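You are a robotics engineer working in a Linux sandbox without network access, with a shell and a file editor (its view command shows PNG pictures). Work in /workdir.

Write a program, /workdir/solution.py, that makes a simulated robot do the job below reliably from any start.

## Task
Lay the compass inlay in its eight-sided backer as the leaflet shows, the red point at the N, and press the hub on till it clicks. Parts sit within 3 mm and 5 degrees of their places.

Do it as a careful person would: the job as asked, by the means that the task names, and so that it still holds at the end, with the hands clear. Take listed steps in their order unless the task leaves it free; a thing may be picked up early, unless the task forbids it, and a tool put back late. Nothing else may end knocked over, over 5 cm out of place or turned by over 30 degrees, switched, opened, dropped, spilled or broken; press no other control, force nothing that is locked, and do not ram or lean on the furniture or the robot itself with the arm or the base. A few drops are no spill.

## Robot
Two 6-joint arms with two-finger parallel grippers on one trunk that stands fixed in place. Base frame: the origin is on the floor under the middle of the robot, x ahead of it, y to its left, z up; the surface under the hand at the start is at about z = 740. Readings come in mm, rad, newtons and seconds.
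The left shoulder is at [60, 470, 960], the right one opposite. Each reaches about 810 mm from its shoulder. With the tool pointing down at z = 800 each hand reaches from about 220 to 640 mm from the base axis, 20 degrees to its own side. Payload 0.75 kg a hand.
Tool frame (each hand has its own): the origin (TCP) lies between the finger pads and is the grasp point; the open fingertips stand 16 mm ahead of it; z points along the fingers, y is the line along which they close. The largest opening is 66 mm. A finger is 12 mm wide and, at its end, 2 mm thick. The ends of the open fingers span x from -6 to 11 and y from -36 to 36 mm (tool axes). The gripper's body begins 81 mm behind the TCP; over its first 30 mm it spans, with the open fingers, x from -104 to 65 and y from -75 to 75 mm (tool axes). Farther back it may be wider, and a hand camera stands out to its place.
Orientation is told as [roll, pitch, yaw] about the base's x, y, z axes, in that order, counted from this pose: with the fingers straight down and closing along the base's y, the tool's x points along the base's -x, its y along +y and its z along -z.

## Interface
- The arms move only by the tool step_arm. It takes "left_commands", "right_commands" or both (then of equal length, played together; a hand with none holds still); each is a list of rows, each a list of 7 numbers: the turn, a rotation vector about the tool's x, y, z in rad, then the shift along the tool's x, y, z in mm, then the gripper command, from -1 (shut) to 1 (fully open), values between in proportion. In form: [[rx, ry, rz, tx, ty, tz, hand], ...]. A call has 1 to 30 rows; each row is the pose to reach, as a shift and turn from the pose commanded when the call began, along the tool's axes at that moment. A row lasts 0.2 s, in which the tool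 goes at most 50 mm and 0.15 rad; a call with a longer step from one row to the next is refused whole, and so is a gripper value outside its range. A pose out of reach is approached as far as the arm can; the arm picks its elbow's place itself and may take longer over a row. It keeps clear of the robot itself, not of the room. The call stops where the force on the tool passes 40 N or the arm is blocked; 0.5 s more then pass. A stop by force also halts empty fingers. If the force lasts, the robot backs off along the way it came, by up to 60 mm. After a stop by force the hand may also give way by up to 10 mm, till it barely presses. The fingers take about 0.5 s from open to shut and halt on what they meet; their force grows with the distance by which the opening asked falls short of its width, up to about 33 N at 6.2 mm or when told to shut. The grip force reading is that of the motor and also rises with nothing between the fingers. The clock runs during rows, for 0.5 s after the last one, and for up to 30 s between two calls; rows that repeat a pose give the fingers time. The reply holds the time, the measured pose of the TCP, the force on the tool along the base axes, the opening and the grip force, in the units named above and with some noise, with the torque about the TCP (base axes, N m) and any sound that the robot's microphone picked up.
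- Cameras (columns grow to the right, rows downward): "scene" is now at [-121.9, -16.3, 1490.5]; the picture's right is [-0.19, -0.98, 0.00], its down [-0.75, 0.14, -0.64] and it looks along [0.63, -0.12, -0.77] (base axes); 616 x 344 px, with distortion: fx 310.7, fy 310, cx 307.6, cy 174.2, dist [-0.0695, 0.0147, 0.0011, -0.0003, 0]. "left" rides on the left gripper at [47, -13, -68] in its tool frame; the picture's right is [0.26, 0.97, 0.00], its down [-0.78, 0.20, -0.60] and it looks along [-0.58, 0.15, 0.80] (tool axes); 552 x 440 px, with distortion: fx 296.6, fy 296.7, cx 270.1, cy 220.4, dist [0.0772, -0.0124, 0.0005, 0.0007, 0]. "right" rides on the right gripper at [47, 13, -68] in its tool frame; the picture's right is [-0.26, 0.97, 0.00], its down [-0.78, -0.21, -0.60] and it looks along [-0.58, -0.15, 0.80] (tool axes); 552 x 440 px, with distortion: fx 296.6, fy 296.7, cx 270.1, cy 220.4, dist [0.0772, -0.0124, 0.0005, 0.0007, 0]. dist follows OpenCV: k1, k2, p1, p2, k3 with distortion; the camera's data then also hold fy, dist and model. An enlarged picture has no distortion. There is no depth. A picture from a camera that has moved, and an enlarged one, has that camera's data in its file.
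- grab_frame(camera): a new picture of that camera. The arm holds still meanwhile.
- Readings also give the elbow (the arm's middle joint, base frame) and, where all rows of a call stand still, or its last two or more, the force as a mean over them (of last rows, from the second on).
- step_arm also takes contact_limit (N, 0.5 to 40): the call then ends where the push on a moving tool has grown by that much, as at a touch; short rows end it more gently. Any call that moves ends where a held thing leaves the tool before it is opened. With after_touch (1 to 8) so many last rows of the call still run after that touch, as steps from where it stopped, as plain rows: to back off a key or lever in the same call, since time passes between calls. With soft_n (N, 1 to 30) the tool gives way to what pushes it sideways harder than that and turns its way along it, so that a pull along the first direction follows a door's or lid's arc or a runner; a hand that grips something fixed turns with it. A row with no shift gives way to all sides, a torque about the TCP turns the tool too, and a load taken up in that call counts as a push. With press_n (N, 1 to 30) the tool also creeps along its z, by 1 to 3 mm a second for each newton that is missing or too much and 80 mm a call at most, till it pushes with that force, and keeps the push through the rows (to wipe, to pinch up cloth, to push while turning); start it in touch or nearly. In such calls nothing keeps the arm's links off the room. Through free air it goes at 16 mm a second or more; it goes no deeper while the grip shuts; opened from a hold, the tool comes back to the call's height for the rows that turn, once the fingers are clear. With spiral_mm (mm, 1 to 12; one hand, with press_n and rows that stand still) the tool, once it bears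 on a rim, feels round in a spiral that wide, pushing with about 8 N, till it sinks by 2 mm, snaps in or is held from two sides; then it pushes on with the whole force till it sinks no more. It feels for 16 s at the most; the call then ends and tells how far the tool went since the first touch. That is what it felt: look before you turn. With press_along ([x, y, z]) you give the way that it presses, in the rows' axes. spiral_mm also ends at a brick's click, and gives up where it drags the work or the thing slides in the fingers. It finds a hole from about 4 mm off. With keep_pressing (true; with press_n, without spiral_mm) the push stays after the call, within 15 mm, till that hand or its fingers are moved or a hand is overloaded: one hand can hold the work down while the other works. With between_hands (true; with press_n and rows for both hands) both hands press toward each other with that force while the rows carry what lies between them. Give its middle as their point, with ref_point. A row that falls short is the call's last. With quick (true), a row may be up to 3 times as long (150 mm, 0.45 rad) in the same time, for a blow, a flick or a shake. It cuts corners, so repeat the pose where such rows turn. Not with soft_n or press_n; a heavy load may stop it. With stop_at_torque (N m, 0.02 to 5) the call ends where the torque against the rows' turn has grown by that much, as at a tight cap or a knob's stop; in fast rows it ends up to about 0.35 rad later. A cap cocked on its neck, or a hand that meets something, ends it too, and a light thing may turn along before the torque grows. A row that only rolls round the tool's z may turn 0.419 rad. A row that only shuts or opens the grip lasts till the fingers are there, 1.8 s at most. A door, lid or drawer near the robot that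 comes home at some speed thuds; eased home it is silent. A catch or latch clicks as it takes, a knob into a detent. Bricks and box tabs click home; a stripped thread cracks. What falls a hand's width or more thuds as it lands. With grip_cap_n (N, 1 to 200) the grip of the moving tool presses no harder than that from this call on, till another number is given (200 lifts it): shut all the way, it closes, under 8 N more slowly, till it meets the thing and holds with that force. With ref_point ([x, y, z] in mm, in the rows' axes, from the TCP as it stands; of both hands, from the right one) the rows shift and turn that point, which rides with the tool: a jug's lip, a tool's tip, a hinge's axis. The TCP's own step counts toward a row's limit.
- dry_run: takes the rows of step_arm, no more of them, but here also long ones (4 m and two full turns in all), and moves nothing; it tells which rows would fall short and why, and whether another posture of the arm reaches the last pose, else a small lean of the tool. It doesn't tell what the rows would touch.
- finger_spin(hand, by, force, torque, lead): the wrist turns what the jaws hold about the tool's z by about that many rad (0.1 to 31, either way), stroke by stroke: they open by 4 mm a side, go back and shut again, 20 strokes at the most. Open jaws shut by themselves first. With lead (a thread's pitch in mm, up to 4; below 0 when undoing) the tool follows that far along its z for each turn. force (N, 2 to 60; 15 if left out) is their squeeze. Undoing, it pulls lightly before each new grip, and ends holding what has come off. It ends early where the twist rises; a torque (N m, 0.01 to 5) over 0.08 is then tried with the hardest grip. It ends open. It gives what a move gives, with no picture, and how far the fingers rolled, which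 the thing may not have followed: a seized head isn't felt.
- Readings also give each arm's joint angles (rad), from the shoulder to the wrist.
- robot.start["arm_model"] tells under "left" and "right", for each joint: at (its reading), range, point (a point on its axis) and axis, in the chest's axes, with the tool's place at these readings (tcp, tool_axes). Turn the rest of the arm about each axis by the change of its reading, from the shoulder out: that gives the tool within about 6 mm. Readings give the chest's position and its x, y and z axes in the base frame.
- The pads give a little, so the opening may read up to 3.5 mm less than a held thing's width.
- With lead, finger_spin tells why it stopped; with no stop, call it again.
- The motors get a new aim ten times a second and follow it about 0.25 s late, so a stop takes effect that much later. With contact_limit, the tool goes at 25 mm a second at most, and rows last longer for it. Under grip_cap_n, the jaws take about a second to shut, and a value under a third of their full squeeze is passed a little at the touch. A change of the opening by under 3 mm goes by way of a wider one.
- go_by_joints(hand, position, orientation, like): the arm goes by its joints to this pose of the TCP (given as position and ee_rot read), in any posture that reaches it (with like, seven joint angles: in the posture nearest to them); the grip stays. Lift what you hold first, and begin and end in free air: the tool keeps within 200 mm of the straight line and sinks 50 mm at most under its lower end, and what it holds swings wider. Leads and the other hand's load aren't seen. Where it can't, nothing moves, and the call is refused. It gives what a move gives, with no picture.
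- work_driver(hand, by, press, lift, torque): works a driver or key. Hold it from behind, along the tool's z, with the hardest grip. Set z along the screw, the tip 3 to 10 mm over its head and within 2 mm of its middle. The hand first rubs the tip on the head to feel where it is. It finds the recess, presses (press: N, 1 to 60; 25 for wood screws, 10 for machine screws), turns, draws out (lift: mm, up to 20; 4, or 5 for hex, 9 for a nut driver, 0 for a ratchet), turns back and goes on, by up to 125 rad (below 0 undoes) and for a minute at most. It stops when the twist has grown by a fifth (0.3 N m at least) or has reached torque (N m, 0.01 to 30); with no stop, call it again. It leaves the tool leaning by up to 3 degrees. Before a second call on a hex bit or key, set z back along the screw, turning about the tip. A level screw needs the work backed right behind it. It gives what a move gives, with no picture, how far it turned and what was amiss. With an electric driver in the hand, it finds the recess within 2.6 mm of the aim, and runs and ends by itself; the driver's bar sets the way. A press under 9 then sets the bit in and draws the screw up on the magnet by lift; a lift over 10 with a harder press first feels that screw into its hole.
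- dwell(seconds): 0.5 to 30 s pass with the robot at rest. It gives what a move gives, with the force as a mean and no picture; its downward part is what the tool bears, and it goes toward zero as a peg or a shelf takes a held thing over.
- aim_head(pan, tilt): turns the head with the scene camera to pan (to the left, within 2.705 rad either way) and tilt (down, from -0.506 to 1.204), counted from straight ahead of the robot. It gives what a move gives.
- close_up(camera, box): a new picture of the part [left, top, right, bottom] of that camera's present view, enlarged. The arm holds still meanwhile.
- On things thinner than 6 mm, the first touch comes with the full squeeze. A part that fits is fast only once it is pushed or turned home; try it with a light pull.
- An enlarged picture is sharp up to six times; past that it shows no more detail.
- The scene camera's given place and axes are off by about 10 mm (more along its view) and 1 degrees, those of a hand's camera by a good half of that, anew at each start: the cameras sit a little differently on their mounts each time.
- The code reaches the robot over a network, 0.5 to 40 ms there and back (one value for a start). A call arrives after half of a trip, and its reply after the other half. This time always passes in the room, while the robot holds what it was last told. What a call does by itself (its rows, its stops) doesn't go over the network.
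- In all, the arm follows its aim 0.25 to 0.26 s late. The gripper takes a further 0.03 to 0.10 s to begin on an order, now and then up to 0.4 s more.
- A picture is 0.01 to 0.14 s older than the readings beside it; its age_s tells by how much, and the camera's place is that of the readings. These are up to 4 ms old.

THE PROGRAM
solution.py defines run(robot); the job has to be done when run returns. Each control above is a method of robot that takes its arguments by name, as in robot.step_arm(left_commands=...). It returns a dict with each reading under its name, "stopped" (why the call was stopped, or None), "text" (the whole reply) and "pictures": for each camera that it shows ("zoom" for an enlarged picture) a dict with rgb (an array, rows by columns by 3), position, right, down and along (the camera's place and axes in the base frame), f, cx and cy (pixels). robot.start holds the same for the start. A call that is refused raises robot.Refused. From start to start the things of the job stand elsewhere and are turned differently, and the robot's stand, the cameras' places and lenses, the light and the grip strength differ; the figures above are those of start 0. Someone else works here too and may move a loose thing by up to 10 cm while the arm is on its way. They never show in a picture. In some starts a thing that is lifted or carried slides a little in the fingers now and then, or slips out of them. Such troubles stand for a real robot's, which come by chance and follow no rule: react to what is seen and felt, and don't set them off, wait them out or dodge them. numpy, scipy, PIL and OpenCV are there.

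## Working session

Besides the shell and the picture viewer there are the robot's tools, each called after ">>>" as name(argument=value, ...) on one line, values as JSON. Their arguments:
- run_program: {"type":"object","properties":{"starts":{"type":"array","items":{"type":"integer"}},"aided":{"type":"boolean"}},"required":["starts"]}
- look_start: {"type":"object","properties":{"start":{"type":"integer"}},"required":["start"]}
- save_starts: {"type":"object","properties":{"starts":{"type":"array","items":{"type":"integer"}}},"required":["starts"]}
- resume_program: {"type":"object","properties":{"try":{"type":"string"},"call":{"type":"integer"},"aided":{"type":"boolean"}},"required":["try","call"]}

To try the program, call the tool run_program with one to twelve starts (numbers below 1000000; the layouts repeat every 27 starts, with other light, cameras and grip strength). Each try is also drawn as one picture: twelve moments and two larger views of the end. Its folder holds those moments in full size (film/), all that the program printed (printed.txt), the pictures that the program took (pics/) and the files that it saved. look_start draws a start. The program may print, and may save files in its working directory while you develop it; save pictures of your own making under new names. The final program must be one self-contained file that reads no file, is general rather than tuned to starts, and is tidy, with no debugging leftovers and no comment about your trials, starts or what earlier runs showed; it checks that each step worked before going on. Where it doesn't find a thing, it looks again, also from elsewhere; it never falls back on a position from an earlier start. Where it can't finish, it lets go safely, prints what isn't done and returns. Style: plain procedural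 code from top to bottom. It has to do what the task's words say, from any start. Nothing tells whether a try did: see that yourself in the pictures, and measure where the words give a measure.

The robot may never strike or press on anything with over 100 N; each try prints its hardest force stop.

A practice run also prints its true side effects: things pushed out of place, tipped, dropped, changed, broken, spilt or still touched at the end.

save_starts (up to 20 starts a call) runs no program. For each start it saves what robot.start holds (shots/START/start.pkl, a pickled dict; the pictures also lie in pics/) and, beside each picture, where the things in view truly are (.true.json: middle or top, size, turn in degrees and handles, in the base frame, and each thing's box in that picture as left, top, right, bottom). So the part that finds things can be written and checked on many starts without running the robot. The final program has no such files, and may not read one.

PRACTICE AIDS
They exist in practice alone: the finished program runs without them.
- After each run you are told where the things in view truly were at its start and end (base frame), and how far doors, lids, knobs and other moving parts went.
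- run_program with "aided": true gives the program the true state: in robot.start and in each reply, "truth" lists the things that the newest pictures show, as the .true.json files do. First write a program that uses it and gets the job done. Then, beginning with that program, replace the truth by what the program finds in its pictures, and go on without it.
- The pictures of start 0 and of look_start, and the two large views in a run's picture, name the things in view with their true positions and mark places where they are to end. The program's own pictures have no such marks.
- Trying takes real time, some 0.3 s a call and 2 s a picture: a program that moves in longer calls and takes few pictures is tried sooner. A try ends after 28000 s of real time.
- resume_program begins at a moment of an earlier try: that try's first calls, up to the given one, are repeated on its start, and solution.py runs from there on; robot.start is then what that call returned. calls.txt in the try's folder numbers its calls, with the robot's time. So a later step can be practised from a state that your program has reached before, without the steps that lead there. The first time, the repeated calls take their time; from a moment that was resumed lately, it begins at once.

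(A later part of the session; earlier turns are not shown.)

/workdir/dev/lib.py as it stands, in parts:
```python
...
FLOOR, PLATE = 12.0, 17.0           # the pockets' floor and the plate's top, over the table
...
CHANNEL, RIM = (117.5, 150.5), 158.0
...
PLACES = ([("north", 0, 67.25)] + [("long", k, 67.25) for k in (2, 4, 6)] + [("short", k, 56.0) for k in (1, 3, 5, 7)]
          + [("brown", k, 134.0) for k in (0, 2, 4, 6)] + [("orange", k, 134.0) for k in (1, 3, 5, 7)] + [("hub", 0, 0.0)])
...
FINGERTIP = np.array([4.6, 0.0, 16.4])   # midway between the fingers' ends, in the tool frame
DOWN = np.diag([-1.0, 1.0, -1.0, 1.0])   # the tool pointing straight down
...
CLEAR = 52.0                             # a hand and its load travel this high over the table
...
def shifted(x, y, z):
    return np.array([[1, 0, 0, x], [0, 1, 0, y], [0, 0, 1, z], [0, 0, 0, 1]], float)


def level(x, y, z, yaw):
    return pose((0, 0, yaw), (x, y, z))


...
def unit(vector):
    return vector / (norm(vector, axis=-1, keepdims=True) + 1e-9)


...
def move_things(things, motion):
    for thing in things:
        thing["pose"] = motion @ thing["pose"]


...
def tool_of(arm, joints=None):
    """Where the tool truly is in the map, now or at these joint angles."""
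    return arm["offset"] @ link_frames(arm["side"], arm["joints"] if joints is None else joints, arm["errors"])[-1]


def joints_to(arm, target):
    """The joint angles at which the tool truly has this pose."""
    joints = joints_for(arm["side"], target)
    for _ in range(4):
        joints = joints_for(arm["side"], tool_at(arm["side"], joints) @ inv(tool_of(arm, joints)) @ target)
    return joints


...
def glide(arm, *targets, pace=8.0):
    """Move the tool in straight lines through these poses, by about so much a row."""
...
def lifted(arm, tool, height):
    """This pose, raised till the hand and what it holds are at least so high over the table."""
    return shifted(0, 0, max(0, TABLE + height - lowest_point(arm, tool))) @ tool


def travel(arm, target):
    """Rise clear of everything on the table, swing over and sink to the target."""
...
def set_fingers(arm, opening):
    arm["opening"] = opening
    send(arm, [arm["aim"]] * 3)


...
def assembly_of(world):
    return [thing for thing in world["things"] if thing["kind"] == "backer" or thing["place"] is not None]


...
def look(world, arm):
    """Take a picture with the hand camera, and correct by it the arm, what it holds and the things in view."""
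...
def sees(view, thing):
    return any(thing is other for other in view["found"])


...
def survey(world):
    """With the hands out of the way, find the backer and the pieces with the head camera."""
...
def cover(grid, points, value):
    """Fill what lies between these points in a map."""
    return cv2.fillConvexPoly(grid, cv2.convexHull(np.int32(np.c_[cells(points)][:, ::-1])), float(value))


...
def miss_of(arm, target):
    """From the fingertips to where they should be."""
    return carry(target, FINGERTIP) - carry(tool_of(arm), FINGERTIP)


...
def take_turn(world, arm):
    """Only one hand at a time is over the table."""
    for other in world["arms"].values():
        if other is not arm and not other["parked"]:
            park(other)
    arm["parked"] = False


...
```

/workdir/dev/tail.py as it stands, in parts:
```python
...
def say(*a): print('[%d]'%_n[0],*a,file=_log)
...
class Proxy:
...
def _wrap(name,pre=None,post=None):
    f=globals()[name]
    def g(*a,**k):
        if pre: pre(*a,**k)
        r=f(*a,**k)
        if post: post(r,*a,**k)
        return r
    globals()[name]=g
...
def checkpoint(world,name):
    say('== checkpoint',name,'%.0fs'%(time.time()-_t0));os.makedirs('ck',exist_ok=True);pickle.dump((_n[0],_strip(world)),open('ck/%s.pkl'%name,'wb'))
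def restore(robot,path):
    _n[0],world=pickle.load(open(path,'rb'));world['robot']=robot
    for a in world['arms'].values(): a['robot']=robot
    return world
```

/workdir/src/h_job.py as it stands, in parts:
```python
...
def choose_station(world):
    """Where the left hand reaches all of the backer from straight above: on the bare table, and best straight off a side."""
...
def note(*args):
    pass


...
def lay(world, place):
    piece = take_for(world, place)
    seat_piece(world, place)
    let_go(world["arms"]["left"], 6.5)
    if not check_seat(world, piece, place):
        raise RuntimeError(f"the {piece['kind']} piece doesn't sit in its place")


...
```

```bash
cd /workdir; cat src/g_handling.py src/h_job.py; cat dev/tail.py dev/main1.py dev/mk.sh
```

```text
# ---------------------------------------------------------------- picking up and putting down
def new_grasp(kind, along, height, turn, pitch=0.0, roll=0.0):
    """The tool's pose in a piece's frame, with the fingertips so far along it and so high, and the width there."""
    across = kind in ("brown", "orange")
    tool = (level(0, 0, 0, across * np.pi / 2) @ level(along, 0, height, turn) @ pose((0, pitch, 0)) @ pose((roll, 0, 0))
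            @ DOWN @ shifted(*-FINGERTIP))
    if kind == "hub" or across:
        return {"tool": tool, "width": 2 * (BORDER[1][0] if across else HUB_RADIUS)}
    return {"tool": tool, "width": 2 * np.interp(along + np.arange(-6, 7), *np.transpose(PIECES[kind][0])).max()}


def seat_grasps(kind):
    """The grasps from straight above that leave the fingers room beside the seated pieces, the best first."""
    if kind == "hub":
        return [new_grasp(kind, 0, HUB_SIDE - 6.5, turn) for turn in np.arange(8) * np.pi / 4]
    along, depth = {"short": (-2, 7.5), "brown": (-15, 10), "orange": (0, 10)}.get(kind, (-8, 10))
    return [new_grasp(kind, along * (side if kind == "brown" else 1), HEIGHT - depth, turn) for turn, side in ((0, 1), (np.pi, -1))]


@functools.lru_cache(maxsize=None)
def all_grasps(kind):
    """Grasps that are good enough to carry a piece to another spot, as (cost, grasp), the best first."""
    alongs = {"hub": (0,), "short": (-4, -14, 8), "brown": (0, -18, 18, -34, 34), "orange": (0, -18, 18, -34, 34)}.get(kind, (-8, -20, 4, 16))
    turns = [(turn, 0) for turn in range(0, 360, 30)] if kind == "hub" else itertools.product((0, 180), (0, -18, 18))
    grasps = []
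    for along, (turn, skew), pitch, roll in itertools.product(alongs, turns, range(-42, 43, 7), range(-30, 31, 6)):
        grasp = new_grasp(kind, along, 0, *np.radians([turn + skew, pitch, roll]))
        open_tips, shut_tips = (carry(grasp["tool"], np.vstack(finger_rings(grasp["width"] + extra, 0))[:, :, None][:, :, 0].reshape(-1, 3))[:, 2]
                                for extra in (14, 0))
        top = HUB_SIDE if kind == "hub" else HEIGHT
        height = max(3.5 - open_tips.min(), top - 12 - shut_tips.max())
        if height + max(shut_tips[:4].min(), shut_tips[4:].min()) < top - 5:
            cost = abs(along - alongs[0]) / 3 + abs(skew) / 1.5 + abs(pitch) / 3 + (pitch / 14) ** 2 + abs(roll) * 0.8 + (roll / 6) ** 2
            grasps.append((cost, dict(grasp, tool=shifted(0, 0, height) @ grasp["tool"])))
    return sorted(grasps, key=lambda pair: pair[0])


def room_to_grasp(arm, heights, where, grasp):
    """The opening with which the arm can take this grasp on a piece that lies there, or None."""
    tool = where @ grasp["tool"]
    if margin_of(joints_for(arm["side"], tool)) > -0.5 and reaches(arm, tool, shifted(0, 0, CLEAR + 5) @ tool):
        return next((opening for opening in np.round(grasp["width"]) + (22, 17, 13) if hand_fits(heights, tool, opening)), None)
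    return None


def any_grasp(world, arm, piece):
    """The arm's best way to pick a piece up, as (cost, grasp, opening), or None."""
    heights, best = height_map(world), None
    for cost, grasp in all_grasps(piece["kind"]):
        if best and cost >= best[0]:
            break
        opening = room_to_grasp(arm, heights, piece["pose"], grasp)
        if opening:
            cost += 2 * hand_risk(world, piece["pose"] @ grasp["tool"]) + (grasp["width"] + 22 - opening) / 2
            best = (cost, grasp, opening) if not best or cost < best[0] else best
    return best


def seat_of(world, place):
    """The pose in which a piece sits at this place."""
    _, eighths, distance = PLACES[place]
    return world["things"][0]["pose"] @ level(0, 0, FLOOR, eighths * np.pi / 4) @ shifted(distance, 0, 0)


def seat_grasp(world, heights, where, place):
    """A grasp, and its opening, with which the left hand can take a piece from where it lies to its place, or None."""
    arm = world["arms"]["left"]
    for grasp in seat_grasps(PLACES[place][0]):
        opening = room_to_grasp(arm, heights, where, grasp)
        if opening and hand_risk(world, where @ grasp["tool"]) < 3 and reaches(arm, seat_of(world, place) @ grasp["tool"], margin=0.03):
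            return grasp, opening
    return None


def find_spot(world, arm, place=None):
    """A free spot for the held piece, off the backer's way; with a place, one from which the left hand can take it there."""
    piece = arm["held"]
    heights, outline = height_map(world, piece), shape_of(piece)["starts"] * (1, 1, 0)
    outline = np.vstack([outline, (outline + shape_of(piece)["ends"] * (1, 1, 0)) / 2])
    room, spots = room_map((heights > 0) | (world["bare"] == 0) | world["way"]), []
    for x, y in itertools.product(np.arange(240, 660, 14), np.arange(-560, 620, 14)):
        outs = [np.hypot(x - SHOULDER[0], y - SHOULDER[1] * SIDES[side]) for side in {arm["side"], "left" if place is not None else arm["side"]}]
        if 270 < min(outs) and max(outs) < 650 and room[cells([(x, y)])][0] > 22:
            strain = sum(max(0, out - 520) for out in outs) / 4 + np.hypot(x - piece["pose"][0, 3], y - piece["pose"][1, 3]) / 25
            for yaw in np.arange(16) * np.pi / 8:
                spot = level(x, y, TABLE, yaw)
                gap = room[cells(carry(spot, outline))].min()
                if gap > 9:
                    spots.append((strain + max(0, 30 - gap) + abs(wrap(yaw - yaw_of(piece["pose"]))), spot))
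    for _, spot in sorted(spots, key=lambda pair: pair[0]):
        tool = spot @ inv(arm["grip"])
        if (margin_of(joints_for(arm["side"], tool)) > -0.3 and reaches(arm, tool, shifted(0, 0, CLEAR + 5) @ tool, margin=0.05)
                and hand_fits(heights, shifted(0, 0, 4) @ tool, round(arm["width"]) + 16) and hand_risk(world, tool) < 3
                and (place is None or seat_grasp(world, heights, spot, place))):
            return spot
    return None


def miss_of(arm, target):
    """From the fingertips to where they should be."""
    return carry(target, FINGERTIP) - carry(tool_of(arm), FINGERTIP)


def pick_up(world, arm, piece, grasp, opening):
    arm["opening"], arm["parked"] = opening, False
    for _ in range(2):
        over = lifted(arm, piece["pose"] @ grasp["tool"], CLEAR)
        travel(arm, over)
        if not sees(look(world, arm), piece):
            raise RuntimeError(f"the {piece['kind']} piece isn't where it was")
        target = piece["pose"] @ grasp["tool"]
        if norm(miss_of(arm, target)[:2]) < 10:
            break
    glide(arm, shifted(0, 0, 25) @ target, target)
    if 2 < norm(miss_of(arm, target)) < 7:
        glide(arm, target)
    if norm(miss_of(arm, target)) > 5:
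        raise RuntimeError(f"the fingers don't get down beside the {piece['kind']} piece")
    set_fingers(arm, 0)
    piece["doubt"] = 4.0
    if arm["width"] < 0.5 * grasp["width"]:
        raise RuntimeError(f"the fingers missed the {piece['kind']} piece")
    arm["held"], arm["grip"] = piece, inv(tool_of(arm)) @ piece["pose"]
    arm["grip"][1, 3] = inv(grasp["tool"])[1, 3]
    glide(arm, lifted(arm, tool_of(arm), CLEAR))


def check_held(world, arm):
    """Look, and make sure that the piece is still in the fingers."""
    view = look(world, arm)
    if not view["holds"]:
        raise RuntimeError(f"the {arm['held']['kind']} piece doesn't show in the fingers")
    return view


def let_go(arm, extra):
    """Open the fingers by so much, and lift the hand away."""
    piece = arm["held"]
    piece["pose"], piece["doubt"] = tool_of(arm) @ arm["grip"], 3.0
    set_fingers(arm, min(66, arm["width"] + extra))
    arm["held"] = None
    glide(arm, lifted(arm, tool_of(arm), CLEAR + 10))


def put_down(arm, spot):
    piece, target = arm["held"], spot @ inv(arm["grip"])
    travel(arm, lifted(arm, target, 30))
    glide(arm, shifted(0, 0, 8) @ target, shifted(0, 0, -1.5) @ target, pace=6)
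    if miss_of(arm, target)[2] < -9:
        raise RuntimeError("something lies on the spot")
    let_go(arm, 14)
    piece["pose"] = level(*piece["pose"][:2, 3], TABLE, yaw_of(piece["pose"]))


def move_aside(world, piece, place=None):
    """Carry a piece to a free spot, with whichever hand takes it best."""
    ways = [(any_grasp(world, arm, piece), arm) for arm in world["arms"].values()
            if np.hypot(*(piece["pose"][:3, 3] - SHOULDER * (1, SIDES[arm["side"]], 1))[:2]) < 800]
    ways = [(way, arm) for way, arm in ways if way]
    if not ways:
        raise RuntimeError(f"no hand can take the {piece['kind']} piece")
    (_, grasp, opening), arm = min(ways, key=lambda pair: pair[0][0] + 3 * (pair[1]["side"] == "right"))
    take_turn(world, arm)
    pick_up(world, arm, piece, grasp, opening)
    check_held(world, arm)
    spot = find_spot(world, arm, place)
    spot = find_spot(world, arm) if spot is None else spot
    if spot is None:
        raise RuntimeError(f"there is no free spot for the {piece['kind']} piece")
    put_down(arm, spot)


def take_turn(world, arm):
    """Only one hand at a time is over the table."""
    for other in world["arms"].values():
        if other is not arm and not other["parked"]:
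            park(other)
    arm["parked"] = False


# ---------------------------------------------------------------- the job
def calibrate(world, arm):
    """Find how the camera sits on the hand, and look at the kit from a few sides to learn the arm's errors."""
    robot, side, sign = world["robot"], arm["side"], SIDES[arm["side"]]
    share, arm["mount"] = true_mount(robot.start["pictures"][side], read_tool(robot.start, side), 66)
    take_turn(world, arm)
    for x, y, height, yaw, lean in ((440, 130, 170, -0.8, 0), (470, 130, 120, 0.6, 0), (520, 150, 100, -2.0, 0.2),
                                    (610, 260, 90, -0.4, 0.45), (450, 260, 90, 2.0, 0)):
        outward = unit(np.array([x, y]) - SHOULDER[:2]) * (1, sign)
        travel(arm, pose(lean * np.array([outward[1], -outward[0], 0]), (x, y * sign, TABLE + height)) @ level(0, 0, 0, yaw * sign) @ DOWN)
        look(world, arm)
    if len(arm["sightings"]) < 3:
        raise RuntimeError(f"the {side} hand's camera doesn't find the kit")


def choose_station(world):
    """Where the left hand reaches all of the backer from straight above: on the bare table, and best straight off a side."""
    backer, room = world["things"][0]["pose"], room_map(world["bare"] == 0)
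    rim, choices = raised(polygon(RIM), 0), []
    for x, y in itertools.product(np.arange(340, 500, 4), np.arange(100, 300, 4)):
        way, out = np.array([x, y]) - backer[:2, 3], np.hypot(x - SHOULDER[0], y - SHOULDER[1])
        if out < 455 and room[cells(carry(level(x, y, 0, yaw_of(backer)), rim))].min() > 14:
            aslant = abs(wrap(8 * (np.arctan2(way[1], way[0]) - yaw_of(backer))) / 8)
            choices.append((norm(way) + 2 * max(0, out - 435) + 300 * aslant, x, y))
    if not choices:
        raise RuntimeError("there is no room for the backer within reach")
    return np.array(min(choices)[1:], float)


def clear_way(world, goal):
    """Carry off whatever lies where the backer is to be drawn along."""
    for _ in range(30):
        backer = world["things"][0]["pose"]
        rims = np.vstack([carry(level(*at, 0, yaw_of(backer)), raised(polygon(RIM), 0)) for at in (backer[:2, 3], goal)])
        room = room_map(cover(np.zeros_like(world["bare"]), rims, 1) > 0)
        world["way"] = room < 16
        leaving = cover(np.zeros_like(world["bare"]), rims[:8], 1) > 0
        blocking = [piece for piece in loose_in(world) if room[cells(corners_of(piece))].min() < 12]
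        if not blocking:
            return
        move_aside(world, max(blocking, key=lambda piece: -piece["pose"][0, 3]))
    raise RuntimeError("the backer's way doesn't get clear")


def slide_backer(world, goal, pulling):
    """Draw the backer by two fingertips inside its rim, or push it with them from outside."""
    arm, backer = world["arms"]["left"], world["things"][0]
    way = goal - backer["pose"][:2, 3]
    heading = np.arctan2(way[1], way[0]) - yaw_of(backer["pose"])
    side = np.round(heading / (np.pi / 4)) * np.pi / 4
    if pulling:
        contact = level(0, 0, 0, side) @ level(CHANNEL[1] - 12, 0, FLOOR + 0.5, np.pi)
    else:
        contact = level(0, 0, 0, side) @ pose((0, -0.25, 0), (-RIM - 12, 0, 8))
        aslant = heading - side
        way = carry(level(0, 0, 0, np.clip(aslant, -0.12, 0.12) - aslant), (*way, 0))[:2] * np.cos(aslant)
    contact = contact @ DOWN @ shifted(*-FINGERTIP)
    take_turn(world, arm)
    arm["opening"] = 66.0
    travel(arm, lifted(arm, backer["pose"] @ contact, CLEAR))
    if not sees(look(world, arm), backer):
        raise RuntimeError("the backer isn't where it was")
    target = backer["pose"] @ contact
    glide(arm, shifted(0, 0, 25) @ target, target, pace=6)
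    if norm(miss_of(arm, target)) > 4:
        raise RuntimeError("the fingers don't get down at the backer's rim")
    glide(arm, shifted(*(way + 16 * unit(way)), -1.5 * pulling) @ target, pace=7)
    moved = -miss_of(arm, target)[:2] - 6 * unit(way)
    move_things(assembly_of(world), shifted(*moved, 0))
    backer["doubt"] = 8.0
    eased = shifted(*(moved + 2 * unit(way)), 0) @ target
    glide(arm, eased, lifted(arm, eased, CLEAR))


def entry_poses(kind):
    """A piece's way into its pocket, in the frame of its seat: tilted, one end first, along the pocket and down."""
    pivot, tilt, start = {"brown": (BORDER[1][0], 0.18, -3), "orange": (BORDER[0][0], -0.11, 7),
                          "short": (SHORT[2][0], 0.13, -6)}.get(kind, (LONG[2][0], 0.10, -7))
    push = 4 * np.sign(pivot)
    return [shifted(pivot + slide, 0, height) @ pose((0, angle, 0)) @ shifted(-pivot, 0, 0)
            for slide, height, angle in ((start, 28, tilt), (start, 9, tilt), (start, 0.5, tilt), (push, 0, tilt), (push, -1.5, 0), (0, -4, 0))]


def seat_piece(world, place):
    """Set the held piece into its place."""
    arm, kind = world["arms"]["left"], PLACES[place][0]
    entry = entry_poses(kind)
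    travel(arm, seat_of(world, place) @ shifted(0, 0, 4) @ entry[0] @ inv(arm["grip"]))
    for _ in range(4):
        check_held(world, arm)
        path = [seat_of(world, place) @ step @ inv(arm["grip"]) for step in entry]
        glide(arm, *path[:2], pace=5)
        note("over", arm, world, place)
        glide(arm, *path[2:], pace=2)
        note("in", arm, world, place)
        if (inv(seat_of(world, place)) @ tool_of(arm) @ arm["grip"])[2, 3] < 1.3:
            return
        glide(arm, path[0])
    raise RuntimeError(f"the {kind} piece doesn't go in")


def note(*args):
    pass


def check_seat(world, piece, place):
    """Look whether a piece sits in its place; note it as seated if so, else where it lies."""
    arm = world["arms"]["left"]
    piece.update(pose=seat_of(world, place), place=place, detail=PLATE - FLOOR)
    world["things"][0]["doubt"] = 2.0
    view = look(world, arm)
    seat = seat_of(world, place)
    group = new_group([piece], seat, (0.05, 0.05, 0.02 * (piece["kind"] != "hub"), 2, 2, 3))
    refine(view, world["things"], [group], (8, 6, 4, 3, 2))
    off = carry(inv(seat), corners_of(piece)) - shape_of(piece)["starts"]
    off = off[shape_of(piece)["starts"][:, 2] > 10]
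    share = agreement(view, world["things"], [piece])
    note("check", off[:, 2].max(), off[:, 2].min(), abs(off[:, :2]).max(), share)
    if share[0] > FITS and off[:, 2].max() < 2.2 and abs(off[:, :2]).max() < 2.5:
        piece["pose"] = seat
        return True
    piece.update(place=None, detail=0)
    return False


def take_for(world, place):
    """Pick up a piece for this place with the left hand, first bringing one within its reach if need be."""
    arm, kind = world["arms"]["left"], PLACES[place][0]
    for _ in range(5):
        if world["stale"]:
            survey(world)
        pieces = sorted((piece for piece in loose_in(world) if piece["kind"] == kind),
                        key=lambda piece: norm(piece["pose"][:3, 3] - SHOULDER))
        if not pieces:
            raise RuntimeError(f"no {kind} piece is found")
        heights = height_map(world)
        for piece in pieces:
            way = seat_grasp(world, heights, piece["pose"], place)
            if way:
                take_turn(world, arm)
                pick_up(world, arm, piece, *way)
                return piece
        move_aside(world, pieces[0], place)
    raise RuntimeError(f"no {kind} piece comes within reach")


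def lay(world, place):
    piece = take_for(world, place)
    seat_piece(world, place)
    let_go(world["arms"]["left"], 6.5)
    if not check_seat(world, piece, place):
        raise RuntimeError(f"the {piece['kind']} piece doesn't sit in its place")


def new_world(robot):
    world = {"robot": robot, "arms": {side: new_arm(robot, side) for side in SIDES}, "head": None, "stale": True,
             "things": [new_thing("backer", shifted(0, 0, TABLE))]}
    for arm in world["arms"].values():
        park(arm)
    robot.aim_head(pan=0.0, tilt=0.8)
    survey(world)
    return world



# ======================================================== development harness
import os, sys, pickle, time, traceback
sys.path.insert(0,'/workdir/dev')
np.set_printoptions(suppress=True,precision=1,linewidth=200)
_log=open('log.txt','w',buffering=1)
def say(*a): print('[%d]'%_n[0],*a,file=_log)
_n=[0];_t0=time.time()
class Proxy:
    def __init__(s,r): s.r=r;s.start=r.start;s.Refused=r.Refused
    def __getattr__(s,k):
        f=getattr(s.r,k)
        def g(**kw):
            o=f(**kw);_n[0]+=1
            if 'text' in o:
                x=[l for l in o['text'].split('\n') if ': [' not in l and not l.startswith(('t:','left_','right_','pictures'))]
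                if o.get('stopped') or (x and k in('step_arm','go_by_joints')): say('REPLY',k,o.get('stopped'),x)
                _last[0]=o if 'left_wrist_force' in o else _last[0]
            return o
        return g
_last=[None]
def _draw(view,things):
    im=np.clip(view['image'],0,255).astype(np.uint8)[:,:,::-1].copy()
    sm,_=edge_samples(view,things,things)
    if len(sm['at']):
        off,ok=find_edges(view,sm,3)
        for x,o in zip(sm['at'],ok&(abs(off)<2)): cv2.circle(im,tuple(np.round(x).astype(int)),1,(0,255,0) if o else (255,0,255),-1)
    return im
def _wrap(name,pre=None,post=None):
    f=globals()[name]
    def g(*a,**k):
        if pre: pre(*a,**k)
        r=f(*a,**k)
        if post: post(r,*a,**k)
        return r
    globals()[name]=g
def _p(M): return np.r_[M[:3,3]-(0,0,TABLE),np.degrees(yaw_of(M))].round().astype(int)
def _d(M): t=twist(M);return np.r_[np.degrees(t[:3]),t[3:]]
def _look(v,world,arm):
    os.makedirs('dbg',exist_ok=True);cv2.imwrite('dbg/%04d.jpg'%_n[0],_draw(dict(v,blind=v.get('clear',v['blind'])),world['things']))
    T=tool_of(arm);T0=inv(arm['offset'])@T
    say('  look',arm['side'][0],'found',len(v['found']),'stale' if world['stale'] else '','off',np.degrees(twist(arm['offset'])[:3]),(T-T0)[:3,3],*(['held',v['holds'],'w',arm['width'],'chg',_d(inv(_g[0])@arm['grip'])] if arm['held'] else []))
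_g=[None]
_wrap('look',lambda w,a:_g.__setitem__(0,a['grip']),_look)
def _mt(world,rough): os.makedirs('dbg',exist_ok=True);cv2.imwrite('dbg/%04d_s.jpg'%_n[0],_draw(rough,world['things']))
_wrap('map_table',_mt)
_wrap('survey',None,lambda r,w:say('survey',len(w['things']),'backer',_p(w['things'][0]['pose']),'missing',missing_from(w),'%.0fs'%(time.time()-_t0)))
_wrap('pick_up',lambda w,a,p,g,o:say('pick',a['side'][0],p['kind'],_p(p['pose']),'lean',np.degrees(np.arcsin(g['tool'][2,:2])),'at',carry(g['tool'],FINGERTIP),'open',o),lambda r,w,a,p,g,o:say('  w',a['width'],'of %.1f'%g['width']))
_wrap('put_down',lambda a,s:say('put',_p(s)))
_wrap('slide_backer',lambda w,g,p:say('slide',g,p),lambda r,w,g,p:say('  slid',_p(w['things'][0]['pose'])))
def note(tag,*a):
    if tag in('over','in'):
        arm,world,place=a;say('  '+tag,_d(inv(seat_of(world,place))@tool_of(arm)@arm['grip']),'F',_last[0]['left_wrist_force'])
    else: say('  '+tag,*[np.round(x,2) for x in a])
def _strip(world): return {**world,'robot':None,'arms':{k:{**a,'robot':None} for k,a in world['arms'].items()}}
def checkpoint(world,name):
    say('== checkpoint',name,'%.0fs'%(time.time()-_t0));os.makedirs('ck',exist_ok=True);pickle.dump((_n[0],_strip(world)),open('ck/%s.pkl'%name,'wb'))
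def restore(robot,path):
    _n[0],world=pickle.load(open(path,'rb'));world['robot']=robot
    for a in world['arms'].values(): a['robot']=robot
    return world
def run(robot):
    robot=Proxy(robot)
    try:
        world=new_world(robot)
        for side in ('right','left'): calibrate(world,world['arms'][side])
        checkpoint(world,'cal')
        goal=choose_station(world);clear_way(world,goal);checkpoint(world,'clear')
        slide_backer(world,goal,True);world['way'][:]=False;survey(world)
        for place in range(16):
            checkpoint(world,str(place));lay(world,place)
        checkpoint(world,'16')
    except Exception: say(traceback.format_exc());print(traceback.format_exc()[-300:])
cd /workdir/src && cat [a-y]_*.py > ../dev/lib.py
if [ -n "$1" ]; then cat ../dev/lib.py ../dev/tail.py ../dev/$1.py > ../solution.py; fi
```

```bash
cd /workdir; ls runs/013_start1 runs/013_start1/dbg runs/013_start1/film | head -90; sed -n 78,92p runs/013_start1/calls.txt | cut -c1-250; cat dev/mont.py
```

```text
runs/013_start1:
calls.txt
ck
dbg
film
film.png
log.txt
pics
printed.txt
solution.py

runs/013_start1/dbg:
0012_s.jpg
0015.jpg
0017.jpg
0020.jpg
0022.jpg
0024.jpg
0030.jpg
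0032.jpg
0035.jpg
0037.jpg
0039.jpg
0042.jpg
0046.jpg
0053.jpg
0057.jpg
0063.jpg
0067.jpg
0073.jpg
0077.jpg
0083.jpg
0099_s.jpg
0101.jpg
0105.jpg
0121_s.jpg
0123.jpg
0127.jpg
0143_s.jpg
0145.jpg
0149.jpg
0165_s.jpg
0167.jpg
0171.jpg
0187_s.jpg
0189.jpg
0193.jpg

runs/013_start1/film:
00_0s.png
01_34s.png
02_62s.png
03_86s.png
04_106s.png
05_148s.png
06_176s.png
07_228s.png
08_259s.png
09_355s.png
10_477s.png
11_543s.png
78 214.5 s step_arm
79 216.2 s step_arm
80 217.5 s step_arm
81 219.5 s step_arm
82 224.9 s step_arm
83 224.9 s grab_frame
84 227.7 s step_arm
85 234.3 s step_arm
86 236.4 s step_arm
87 238.1 s step_arm
88 238.8 s step_arm
89 242.6 s step_arm
90 244.5 s go_by_joints
91 244.5 s grab_frame
92 244.5 s close_up
import sys,cv2,numpy as np,glob
def mont(ims,cols,out,scale=1,labels=None):
    H=max(i.shape[0] for i in ims);W=max(i.shape[1] for i in ims)
    rows=-(-len(ims)//cols)
    M=np.zeros((rows*H,cols*W,3),np.uint8)
    for k,i in enumerate(ims):
        y,x=k//cols*H,k%cols*W
        M[y:y+i.shape[0],x:x+i.shape[1]]=i
        if labels: cv2.putText(M,str(labels[k]),(x+3,y+14),0,0.5,(0,255,255),1)
    if scale!=1: M=cv2.resize(M,None,fx=scale,fy=scale,interpolation=cv2.INTER_CUBIC if scale>1 else cv2.INTER_AREA)
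    cv2.imwrite(out,M)
if __name__=='__main__':
    cols=int(sys.argv[1]);scale=float(sys.argv[2]);fs=sys.argv[3:]
    mont([cv2.imread(f) for f in fs],cols,'/workdir/pics/a.png',scale,[f.split('/')[-1] for f in fs])
```

```bash
cd /workdir; python3 dev/mont.py 2 1 runs/013_start1/dbg/0083.jpg runs/013_start1/dbg/0099_s.jpg runs/013_start1/dbg/0012_s.jpg runs/013_start1/film/07_228s.png
```

```text
(no output)
```

View /workdir/pics/a.png

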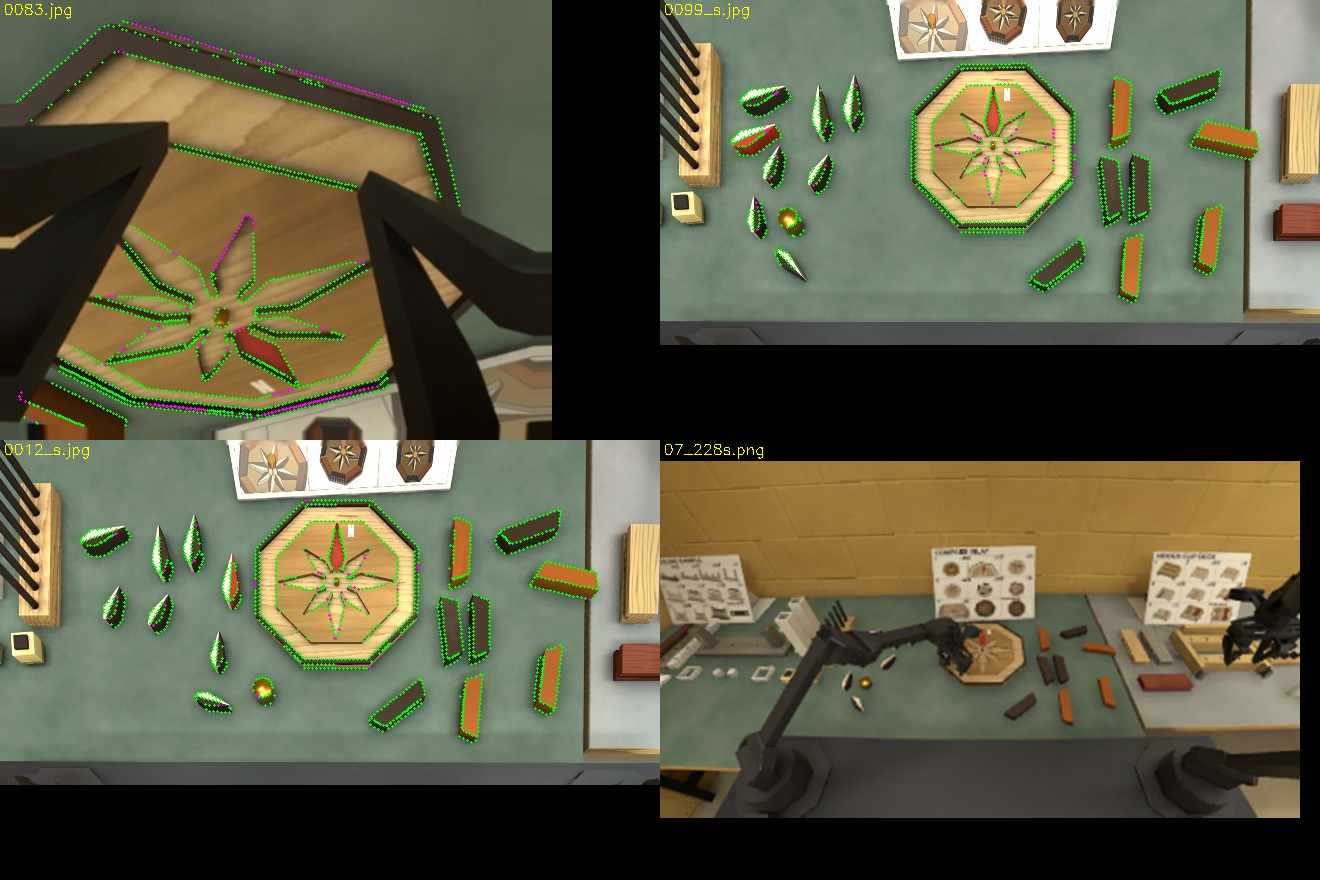

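```bash
cd /workdir; ls runs dev; grep -l -i "drag\|pull" runs/*/solution.py | head
```

```text
dev:
__pycache__
a.txt
an11.py
an7.py
b.txt
base.py
cal1.py
cal2.pkl
cal2.py
cal3.pkl
cal3.py
cal4.py
cal5.py
dbg.py
kin0.py
lay.py
lib.py
main1.py
mk.sh
mont.py
t_hand.py
t_model.py
t_mount.py
t_sag.py
t_survey.py
tail.py
vis0.py

runs:
002_start1
003_start0
004_start0
005_start0
006_start0
007_start0
008_start0
008_start3
008_start4
009_start0
010_start0
011_start0
012_start0
012_start1
012_start2
012_start3
012_start4
012_start5
012_start6
012_start7
012_start8
012_start9
013_start1
runs/013_start1/solution.py
```

```bash
cd /workdir; for r in 004 005 006 007 008_start0; do d=$(ls -d runs/${r}*|head -1); echo == $d; awk '/^def run/,0' $d/solution.py | head -50; done 2>/dev/null | cut -c1-220 | head -170
```

```text
== runs/004_start0
def run(robot):
    b=B(robot)
    b.move('left',[330,420,1050],R0)
    b.move('right',[330,-420,1050],R0)
    robot.aim_head(pan=0,tilt=0.8)
    sc=b.pic('scene')
    def zoom(X,w):
        u,v=px(sc,X); return b.pic('scene',[u-w*1.79,v-w,u+w*1.79,v+w])
    zoom([573,12,750],42)
    h='right'
    # look from above
    for p,yaw,lean in (([480,-60,950],0.7,0.0),([500,-40,900],0.7+np.pi-0.2,0.45),([540,-10,850],0.7+np.pi-0.2,0.5)):
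        if yaw>2: b.move(h,[400,-200,950],orient(h,p,2.0,0.2))
        b.move(h,p,orient(h,p,yaw,lean)); b.pic(h); b.pic('scene')
    zoom([540,-10,900],60)
    p=[450,-20,850]
    b.move(h,p,orient(h,p,2,0.3))
    b.move(h,p,orient(h,p,0,0.15),g=-1)
    zoom([450,-20,900],60)
    p=[445,0,790];R=orient(h,p,0,0.15)
    b.move(h,p,R); b.pic(h)
    b.move(h,[445,0,755],R,step=4,contact_limit=6); b.pic(h); zoom([500,0,760],42)
    q,_=b.pose(h)
    b.move(h,q+[0,0,2],R)
    for k in range(1,7):
        b.move(h,q+[-12*k,0,2],R,step=4)
    b.pic(h); zoom([500,0,760],42)
    b.move(h,q+[-65,0,80],R)
    b.save()
== runs/005_start0
def run(robot):
    b=B(robot)
    b.move('left',[330,420,1050],R0)
    b.move('right',[330,-420,1050],R0)
    robot.aim_head(pan=0,tilt=0.8)
    sc=b.pic('scene')
    def zoom(X,w):
        u,v=px(sc,X); return b.pic('scene',[u-w*1.79,v-w,u+w*1.79,v+w])
    h='right'
    p=[435,0,850];R=orient(h,p,-1.57,0.15)
    b.move(h,p,R,g=-1)
    b.move(h,[438,0,790],R); b.pic(h)
    b.move(h,[438,0,745],R,step=4); b.pic(h); zoom([500,0,760],42)
    for k in range(1,5):
        b.last=robot.step_arm(right_commands=[[0,0,0,*(R.T@np.array([-4.*i,0,0])),-1] for i in range(1,7)]); b.show(h)
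    b.pic(h); zoom([500,0,760],42)
    q,_=b.pose(h)
    b.move(h,q+[0,0,80],R)
    b.move('right',[330,-420,1050],R0)
    zoom([500,0,760],50)
    b.save()
== runs/006_start0
def run(robot):
    b=B(robot)
    b.move('left',[330,420,1050],R0)
    b.move('right',[330,-420,1050],R0)
    robot.aim_head(pan=0,tilt=0.8)
    sc=b.pic('scene')
    def zoom(X,w):
        u,v=px(sc,X); return b.pic('scene',[u-w*1.79,v-w,u+w*1.79,v+w])
    zoom([573,12,750],42);zoom([573,12,750],29)
    zoom([560,270,750],60);zoom([560,-270,750],60);zoom([560,0,750],90)
    h='left'
    for c in ([560,268],[350,299],[350,170]):
      for yaw in (-2.2,-0.7,0.8):
        p=[*c,810];R=orient(h,p,yaw,0.0)
        p=np.array(p)+R@[25,0,0]
        b.move(h,p,R,show=False);b.move(h,p,R);b.pic(h)
    b.move(h,[400,200,900],R)
    for p,yaw,lean in (([470,100,900],-0.7,0.1),([500,60,840],-0.7,0.3),([500,60,840],-1.9,0.3),([520,50,860],-3.2,0.45),([560,20,810],-3.3,0.6)):
        b.move(h,p,orient(h,p,yaw,lean)); b.pic(h)
    b.move(h,[400,200,900],orient(h,p,-2,0))
    b.move(h,[330,420,1050],R0)
    h='right'
    b.move(h,[400,-300,900],R0)
    for c in ([336,-387],[455,-208]):
      for yaw in (2.2,0.7,-0.8):
        p=[*c,830];R=orient(h,p,yaw,0.0)
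        p=np.array(p)+R@[40,0,0]
        b.move(h,p,R,show=False);b.move(h,p,R);b.pic(h)
    b.save()
== runs/007_start0
def run(robot):
    b=B(robot);h='left'
    b.move('right',[330,-420,1050],R0)
    C=T(orient(h,[470,90],-0.3,0),[470,90,830])
    r=robot.go_by_joints(hand=h,position=list(C[:3,3]),orientation=[0,0,-0.3]);print(r['text']);b.last=r
    qc=ik(h,C,q6(r,h));q0=qc.copy();rec=[]
    def step(q,pic=False,n=1,tag=''):
        nonlocal C
        N=fk(h,q);d=ln(inv(C)@N);b.last=robot.step_arm(left_commands=[[*d,1]]*n);C=N
        qm=ik(h,tool(b.last,h),q)
        if pic:b.pic(h)
        rec.append((q.copy(),qm,b.last['t'],len(b.log)-1 if pic else None,b.last['left_wrist_force']));print(tag,(q-q0)*1000,(qm-q0)*1000,b.last['left_wrist_force'],b.last['left_position'])
    sg=np.array([1,1,-1,1,1,1])
    step(q0,True)
    seq=list(range(1,11))+list(range(9,-11,-1))+list(range(-9,1))
    for i,k in enumerate(seq): step(q0+sg*k*0.004,i%2==1)
    for i in range(3): step(q0,i==2,n=10,tag='hold')
    for k in (10,0,-10,0,10,0): step(q0+sg*k*0.004,True,tag='jump');step(q0+sg*k*0.004,False,tag='hold')
    pickle.dump((rec,b.log),open('log.pkl','wb'))
== runs/008_start0
def run(robot):
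    b=B(robot)
    b.move('right',[400,-300,950],R0,show=False)
    b.move('left',[400,300,950],R0,show=False)
    for h,sg in (('left',1),('right',-1)):
        p=[300,40*sg,840];R=orient(h,p,-1.57*sg*0+0,0)@rv([0,0,1.57*sg])
        b.move(h,np.array(p)+[0,0,60],R,show=False);b.move(h,p,R,show=False)
        for w in (66,45,33,24,10):
            b.last=robot.step_arm(**{h+'_commands':[[0]*6+[w/33-1]]*3});b.show(h);b.pic(h)
        b.move(h,[400,300*sg,950],R0,g=1,show=False)
    b.save()
```

```bash
cd /workdir; python3 - <<'E'
import re
s=open('src/h_job.py').read()
a=s.index('def slide_backer');b=s.index('def entry_poses')
s=s[:a]+'''def draw_backer(world, goal):
    """Take the backer by its rim, at the empty side that faces the goal best, and draw it over the table."""
    arm, backer = world["arms"]["left"], world["things"][0]
    way = np.r_[goal - backer["pose"][:2, 3], 0]
    filled = [PLACES[thing["place"]][1] for thing in assembly_of(world) if thing["kind"] in ("brown", "orange")]
    sides = [level(0, 0, 0, k * np.pi / 4) for k in range(8) if k not in filled]
    side = max(sides, key=lambda turn: (backer["pose"] @ turn)[:3, 0] @ way)
    grasps = [side @ level((CHANNEL[1] + RIM) / 2, 0, FLOOR + 0.5, turn) @ DOWN @ shifted(*-FINGERTIP) for turn in (np.pi / 2, -np.pi / 2)]
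    grasp = min(grasps, key=lambda tool: abs(joints_to(arm, backer["pose"] @ tool)[5]))
    take_turn(world, arm)
    arm["opening"] = 26.0
    travel(arm, lifted(arm, backer["pose"] @ grasp, CLEAR))
    if not sees(look(world, arm), backer):
        raise RuntimeError("the backer isn't where it was")
    target = backer["pose"] @ grasp
    glide(arm, shifted(0, 0, 25) @ target, shifted(0, 0, -1) @ target, pace=6)
    note("rim", miss_of(arm, target))
    if norm(miss_of(arm, target)) > 4:
        raise RuntimeError("the fingers don't get down at the backer's rim")
    set_fingers(arm, 0)
    note("rim w", arm["width"], miss_of(arm, target))
    glide(arm, *[shifted(*(way * share + 14 * unit(way) - (0, 0, 7))) @ target for share in (0.1, 1)], pace=7)
    moved = -miss_of(arm, target) * (1, 1, 0)
    note("drawn", arm["width"], miss_of(arm, target), way)
    move_things(assembly_of(world), shifted(*moved))
    backer["doubt"], world["stale"] = 8.0, True
    glide(arm, shifted(*moved) @ target, pace=4)
    note("eased", arm["width"], miss_of(arm, target))
    set_fingers(arm, 24)
    glide(arm, lifted(arm, tool_of(arm), CLEAR))


'''+s[b:]
s=s.replace('''        leaving = cover(np.zeros_like(world["bare"]), rims[:8], 1) > 0
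''','')
open('src/h_job.py','w').write(s)
t=open('dev/tail.py').read()
t=t.replace("_wrap('slide_backer',lambda w,g,p:say('slide',g,p),lambda r,w,g,p:","_wrap('draw_backer',lambda w,g:say('slide',g),lambda r,w,g:")
open('dev/tail.py','w').write(t)
E
cat > dev/main2.py <<'E'
def run(robot):
    robot=Proxy(robot)
    try:
        world=restore(robot,'/workdir/runs/013_start1/ck/clear.pkl')
        goal=choose_station(world)
        draw_backer(world,goal);world['way'][:]=False;survey(world)
        for place in range(3):
            checkpoint(world,str(place));lay(world,place)
        checkpoint(world,'3')
    except Exception: say(traceback.format_exc());print(traceback.format_exc()[-300:])
E
sh dev/mk.sh main2
```

```text
(no output)
```

>>> resume_program(try="013_start1", call=81)

```text
start 1: the program ran to its end; ended at 353 s after 61 calls; force stops 0; side effects: none; picture: runs/014_start1/film.png
truly, at the start (base frame, mm): north point middle [568.0, 206.0, 751.0], turned -93.0 degrees; long point middle [644.0, 281.0, 751.0], turned -95.0 degrees; long point middle [624.0, 346.0, 751.0], turned -87.0 degrees; long point middle [653.0, 457.0, 751.0], turned -161.0 degrees; short point middle [428.0, 230.0, 751.0], turned -94.0 degrees; short point middle [505.0, 346.0, 751.0], turned -121.0 degrees; short point middle [329.0, 240.0, 751.0], turned 163.0 degrees; short point middle [519.0, 438.0, 751.0], turned -112.0 degrees; brown border piece middle [470.0, -223.0, 751.0], turned 7.0 degrees; orange border piece middle [621.0, -240.0, 751.0], turned -2.0 degrees; brown border piece middle [320.0, -125.0, 751.0], turned -52.0 degrees; orange border piece middle [375.0, -411.0, 751.0], turned 174.0 degrees; brown border piece middle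 [472.0, -279.0, 751.0], turned 1.0 degrees; orange border piece middle [319.0, -262.0, 751.0], turned 176.0 degrees; brown border piece middle [659.0, -374.0, 751.0], turned -71.0 degrees; orange border piece middle [569.0, -445.0, 751.0], turned 77.0 degrees
truly, at the end (base frame, mm): north point middle [460.0, 173.0, 763.0], turned -90.0 degrees; long point middle [644.0, 281.0, 751.0], turned -95.0 degrees; long point middle [393.0, 241.0, 763.0], turned 0.0 degrees; long point middle [325.0, 173.0, 763.0], turned 90.0 degrees; short point middle [419.0, 473.0, 751.0], turned -89.0 degrees; short point middle [505.0, 346.0, 751.0], turned -121.0 degrees; short point middle [323.0, 404.0, 751.0], turned 136.0 degrees; short point middle [519.0, 438.0, 751.0], turned -112.0 degrees; brown border piece middle [470.0, -223.0, 751.0], turned 7.0 degrees; orange border piece middle [621.0, -240.0, 751.0], turned -2.0 degrees; brown border piece middle [320.0, -125.0, 751.0], turned -52.0 degrees; orange border piece middle [375.0, -411.0, 751.0], turned 174.0 degrees; brown border piece middle [472.0, -279.0, 751.0], turned 1.0 degrees; orange border piece middle [319.0, -262.0, 751.0], turned 176.0 degrees; brown border piece middle [659.0, -374.0, 751.0], turned -71.0 degrees; orange border piece middle [569.0, -445.0, 751.0], turned 77.0 degrees
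```

```bash
cd /workdir; cat runs/014_start1/log.txt
```

```text
[81] slide [388. 164.]
[84]   look l found 3 stale off [-0.  -0.1 -0. ] [-0.2 -0.3  0.1]
[85]   rim [-0.3  0.   0.1]
[86]   rim w 7.4 [-0.2 -0.2  0.2]
[88]   drawn 7.5 [ 168.6 -174.4    0.1] [-170.3  175.9    0. ]
[89]   eased 7.4 [ 168.8 -174.4    0.2]
[91]   slid [389 162   0  -1]
[103] survey 18 backer [390 163   0   0] missing [] 142s
[103] == checkpoint 0 142s
[103] pick l north [576 462   0 -67] lean [0. 0.] at [-8.   0.  11.6] open 52.0
[105]   look l found 5  off [0.3 0.1 0.2] [ 0.  -0.5  0.2]
[108]   w 28.7 of 30.1
[110]   look l found 2  off [ 0. -0. -0.] [ 0.3 -0.3 -0.2] held True w 28.7 chg [-0.8 -0.   0.9  1.  -0.1 -0.8]
[111]   over [ 0.   5.6 -0.3 -6.8  0.3 13.6] F [-0.6, -0.4, -0.3]
[112]   in [-0.2 -0.2 -0.1  1.3 -0.1 -1.6] F [4.2, -3.3, -0.3]
[115]   look l found 3  off [-0.2  0.  -0.1] [ 0.1 -0.1 -0.1]
[115]   check 0.54 -0.36 0.88 [  1. 335.]
[115] == checkpoint 1 164s
[115] pick l long [624 333  -1   3] lean [0. 0.] at [-8.   0.  11.6] open 52.0
[117]   look l found 3  off [0. 0. 0.] [ 0.1  0.  -0.1]
[120]   w 28.6 of 30.1
[123]   look l found 4  off [-0.   0.1 -0. ] [-0.1 -0.1  0. ] held True w 28.6 chg [-0.9  0.5 -0.1  0.4 -0.6 -0.9]
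[124]   over [ 0.   5.6 -0.1 -5.8  0.7 12. ] F [0.1, 0.4, 2.2]
[125]   in [ 0.1  0.  -0.1  1.  -0.6 -1.2] F [-7.1, 5.7, 10.4]
[128]   look l found 4  off [ 0. -0. -0.] [-0.1 -0.3 -0.2]
[128]   check -0.36 -1.58 1.14 [  0.8 350. ]
[128] == checkpoint 2 186s
[128] pick l long [654 444  -1 -71] lean [0. 0.] at [-8.   0.  11.6] open 52.0
[131]   look l found 2  off [ 0.1 -0.   0.1] [-0.  -0.   0.1]
[134]   w 28.8 of 30.1
[137]   look l found 1  off [-0.1  0.1 -0. ] [ 0.  -0.4  0.2] held True w 28.2 chg [-0.9 -0.7  0.4 -1.  -0.3 -0.4]
[138]   over [-0.2  5.7  0.1 -6.3 -0.3 12. ] F [0.2, -0.8, 1.5]
[139]   in [-0.2  0.1  0.   0.8  0.5 -1.7] F [-6.5, 5.9, 11.8]
[142]   look l found 1  off [-0.1 -0.  -0. ] [-0.  -0.1 -0.1]
[142]   check 0.47 -1.59 0.63 [  1. 355.]
[142] == checkpoint 3 210s
```

View /workdir/runs/014_start1/film.png

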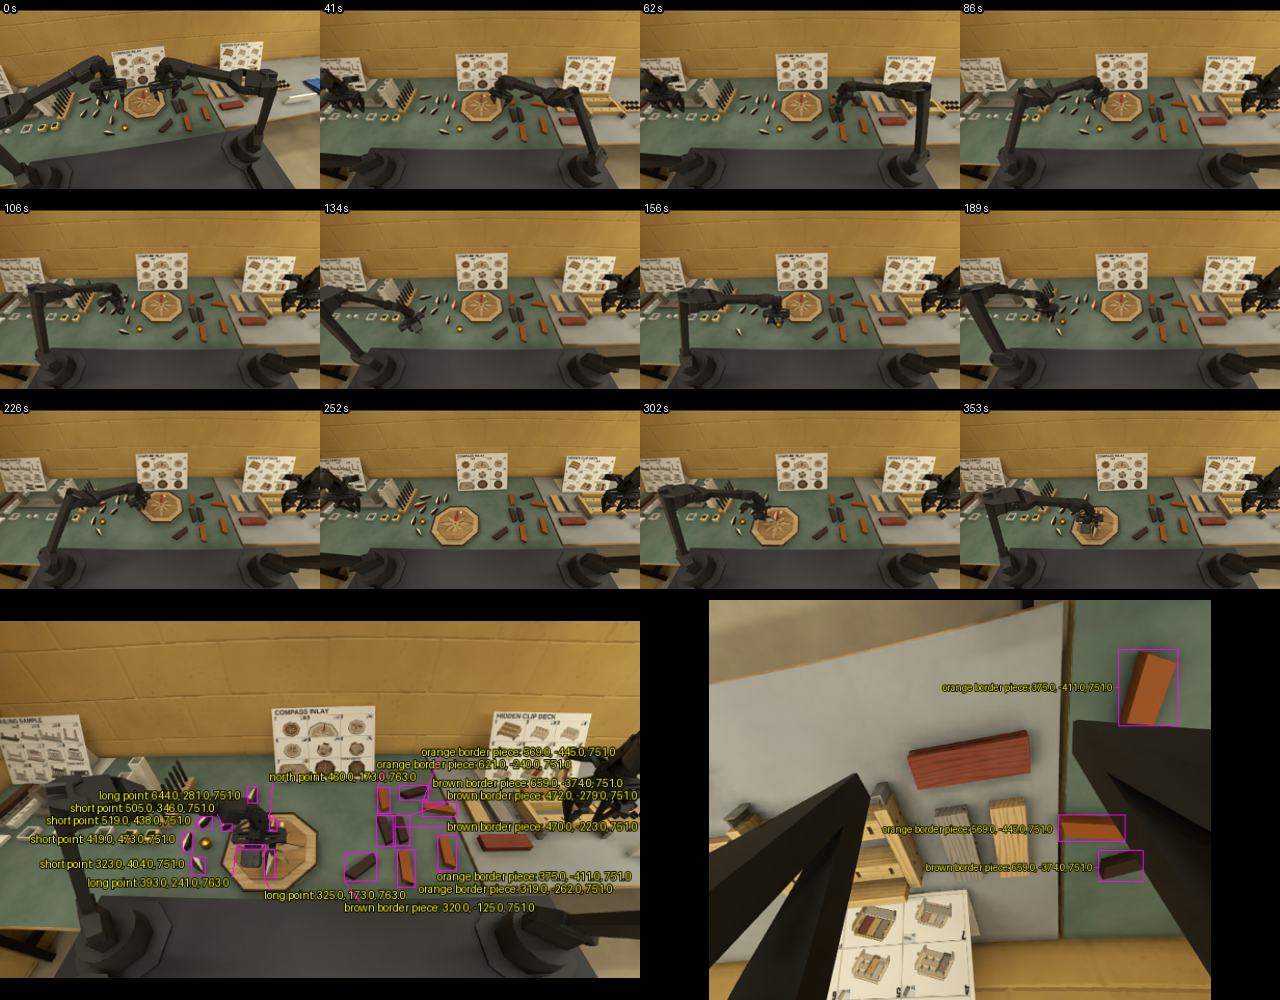

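```bash
cd /workdir; cat > dev/main2.py <<'E'
def run(robot):
    robot=Proxy(robot)
    try:
        world=restore(robot,'/workdir/runs/014_start1/ck/3.pkl')
        for place in range(3,16):
            checkpoint(world,str(place));lay(world,place)
        checkpoint(world,'16')
    except Exception: say(traceback.format_exc());print(traceback.format_exc()[-300:])
E
sh dev/mk.sh main2
```

```text
(no output)
```

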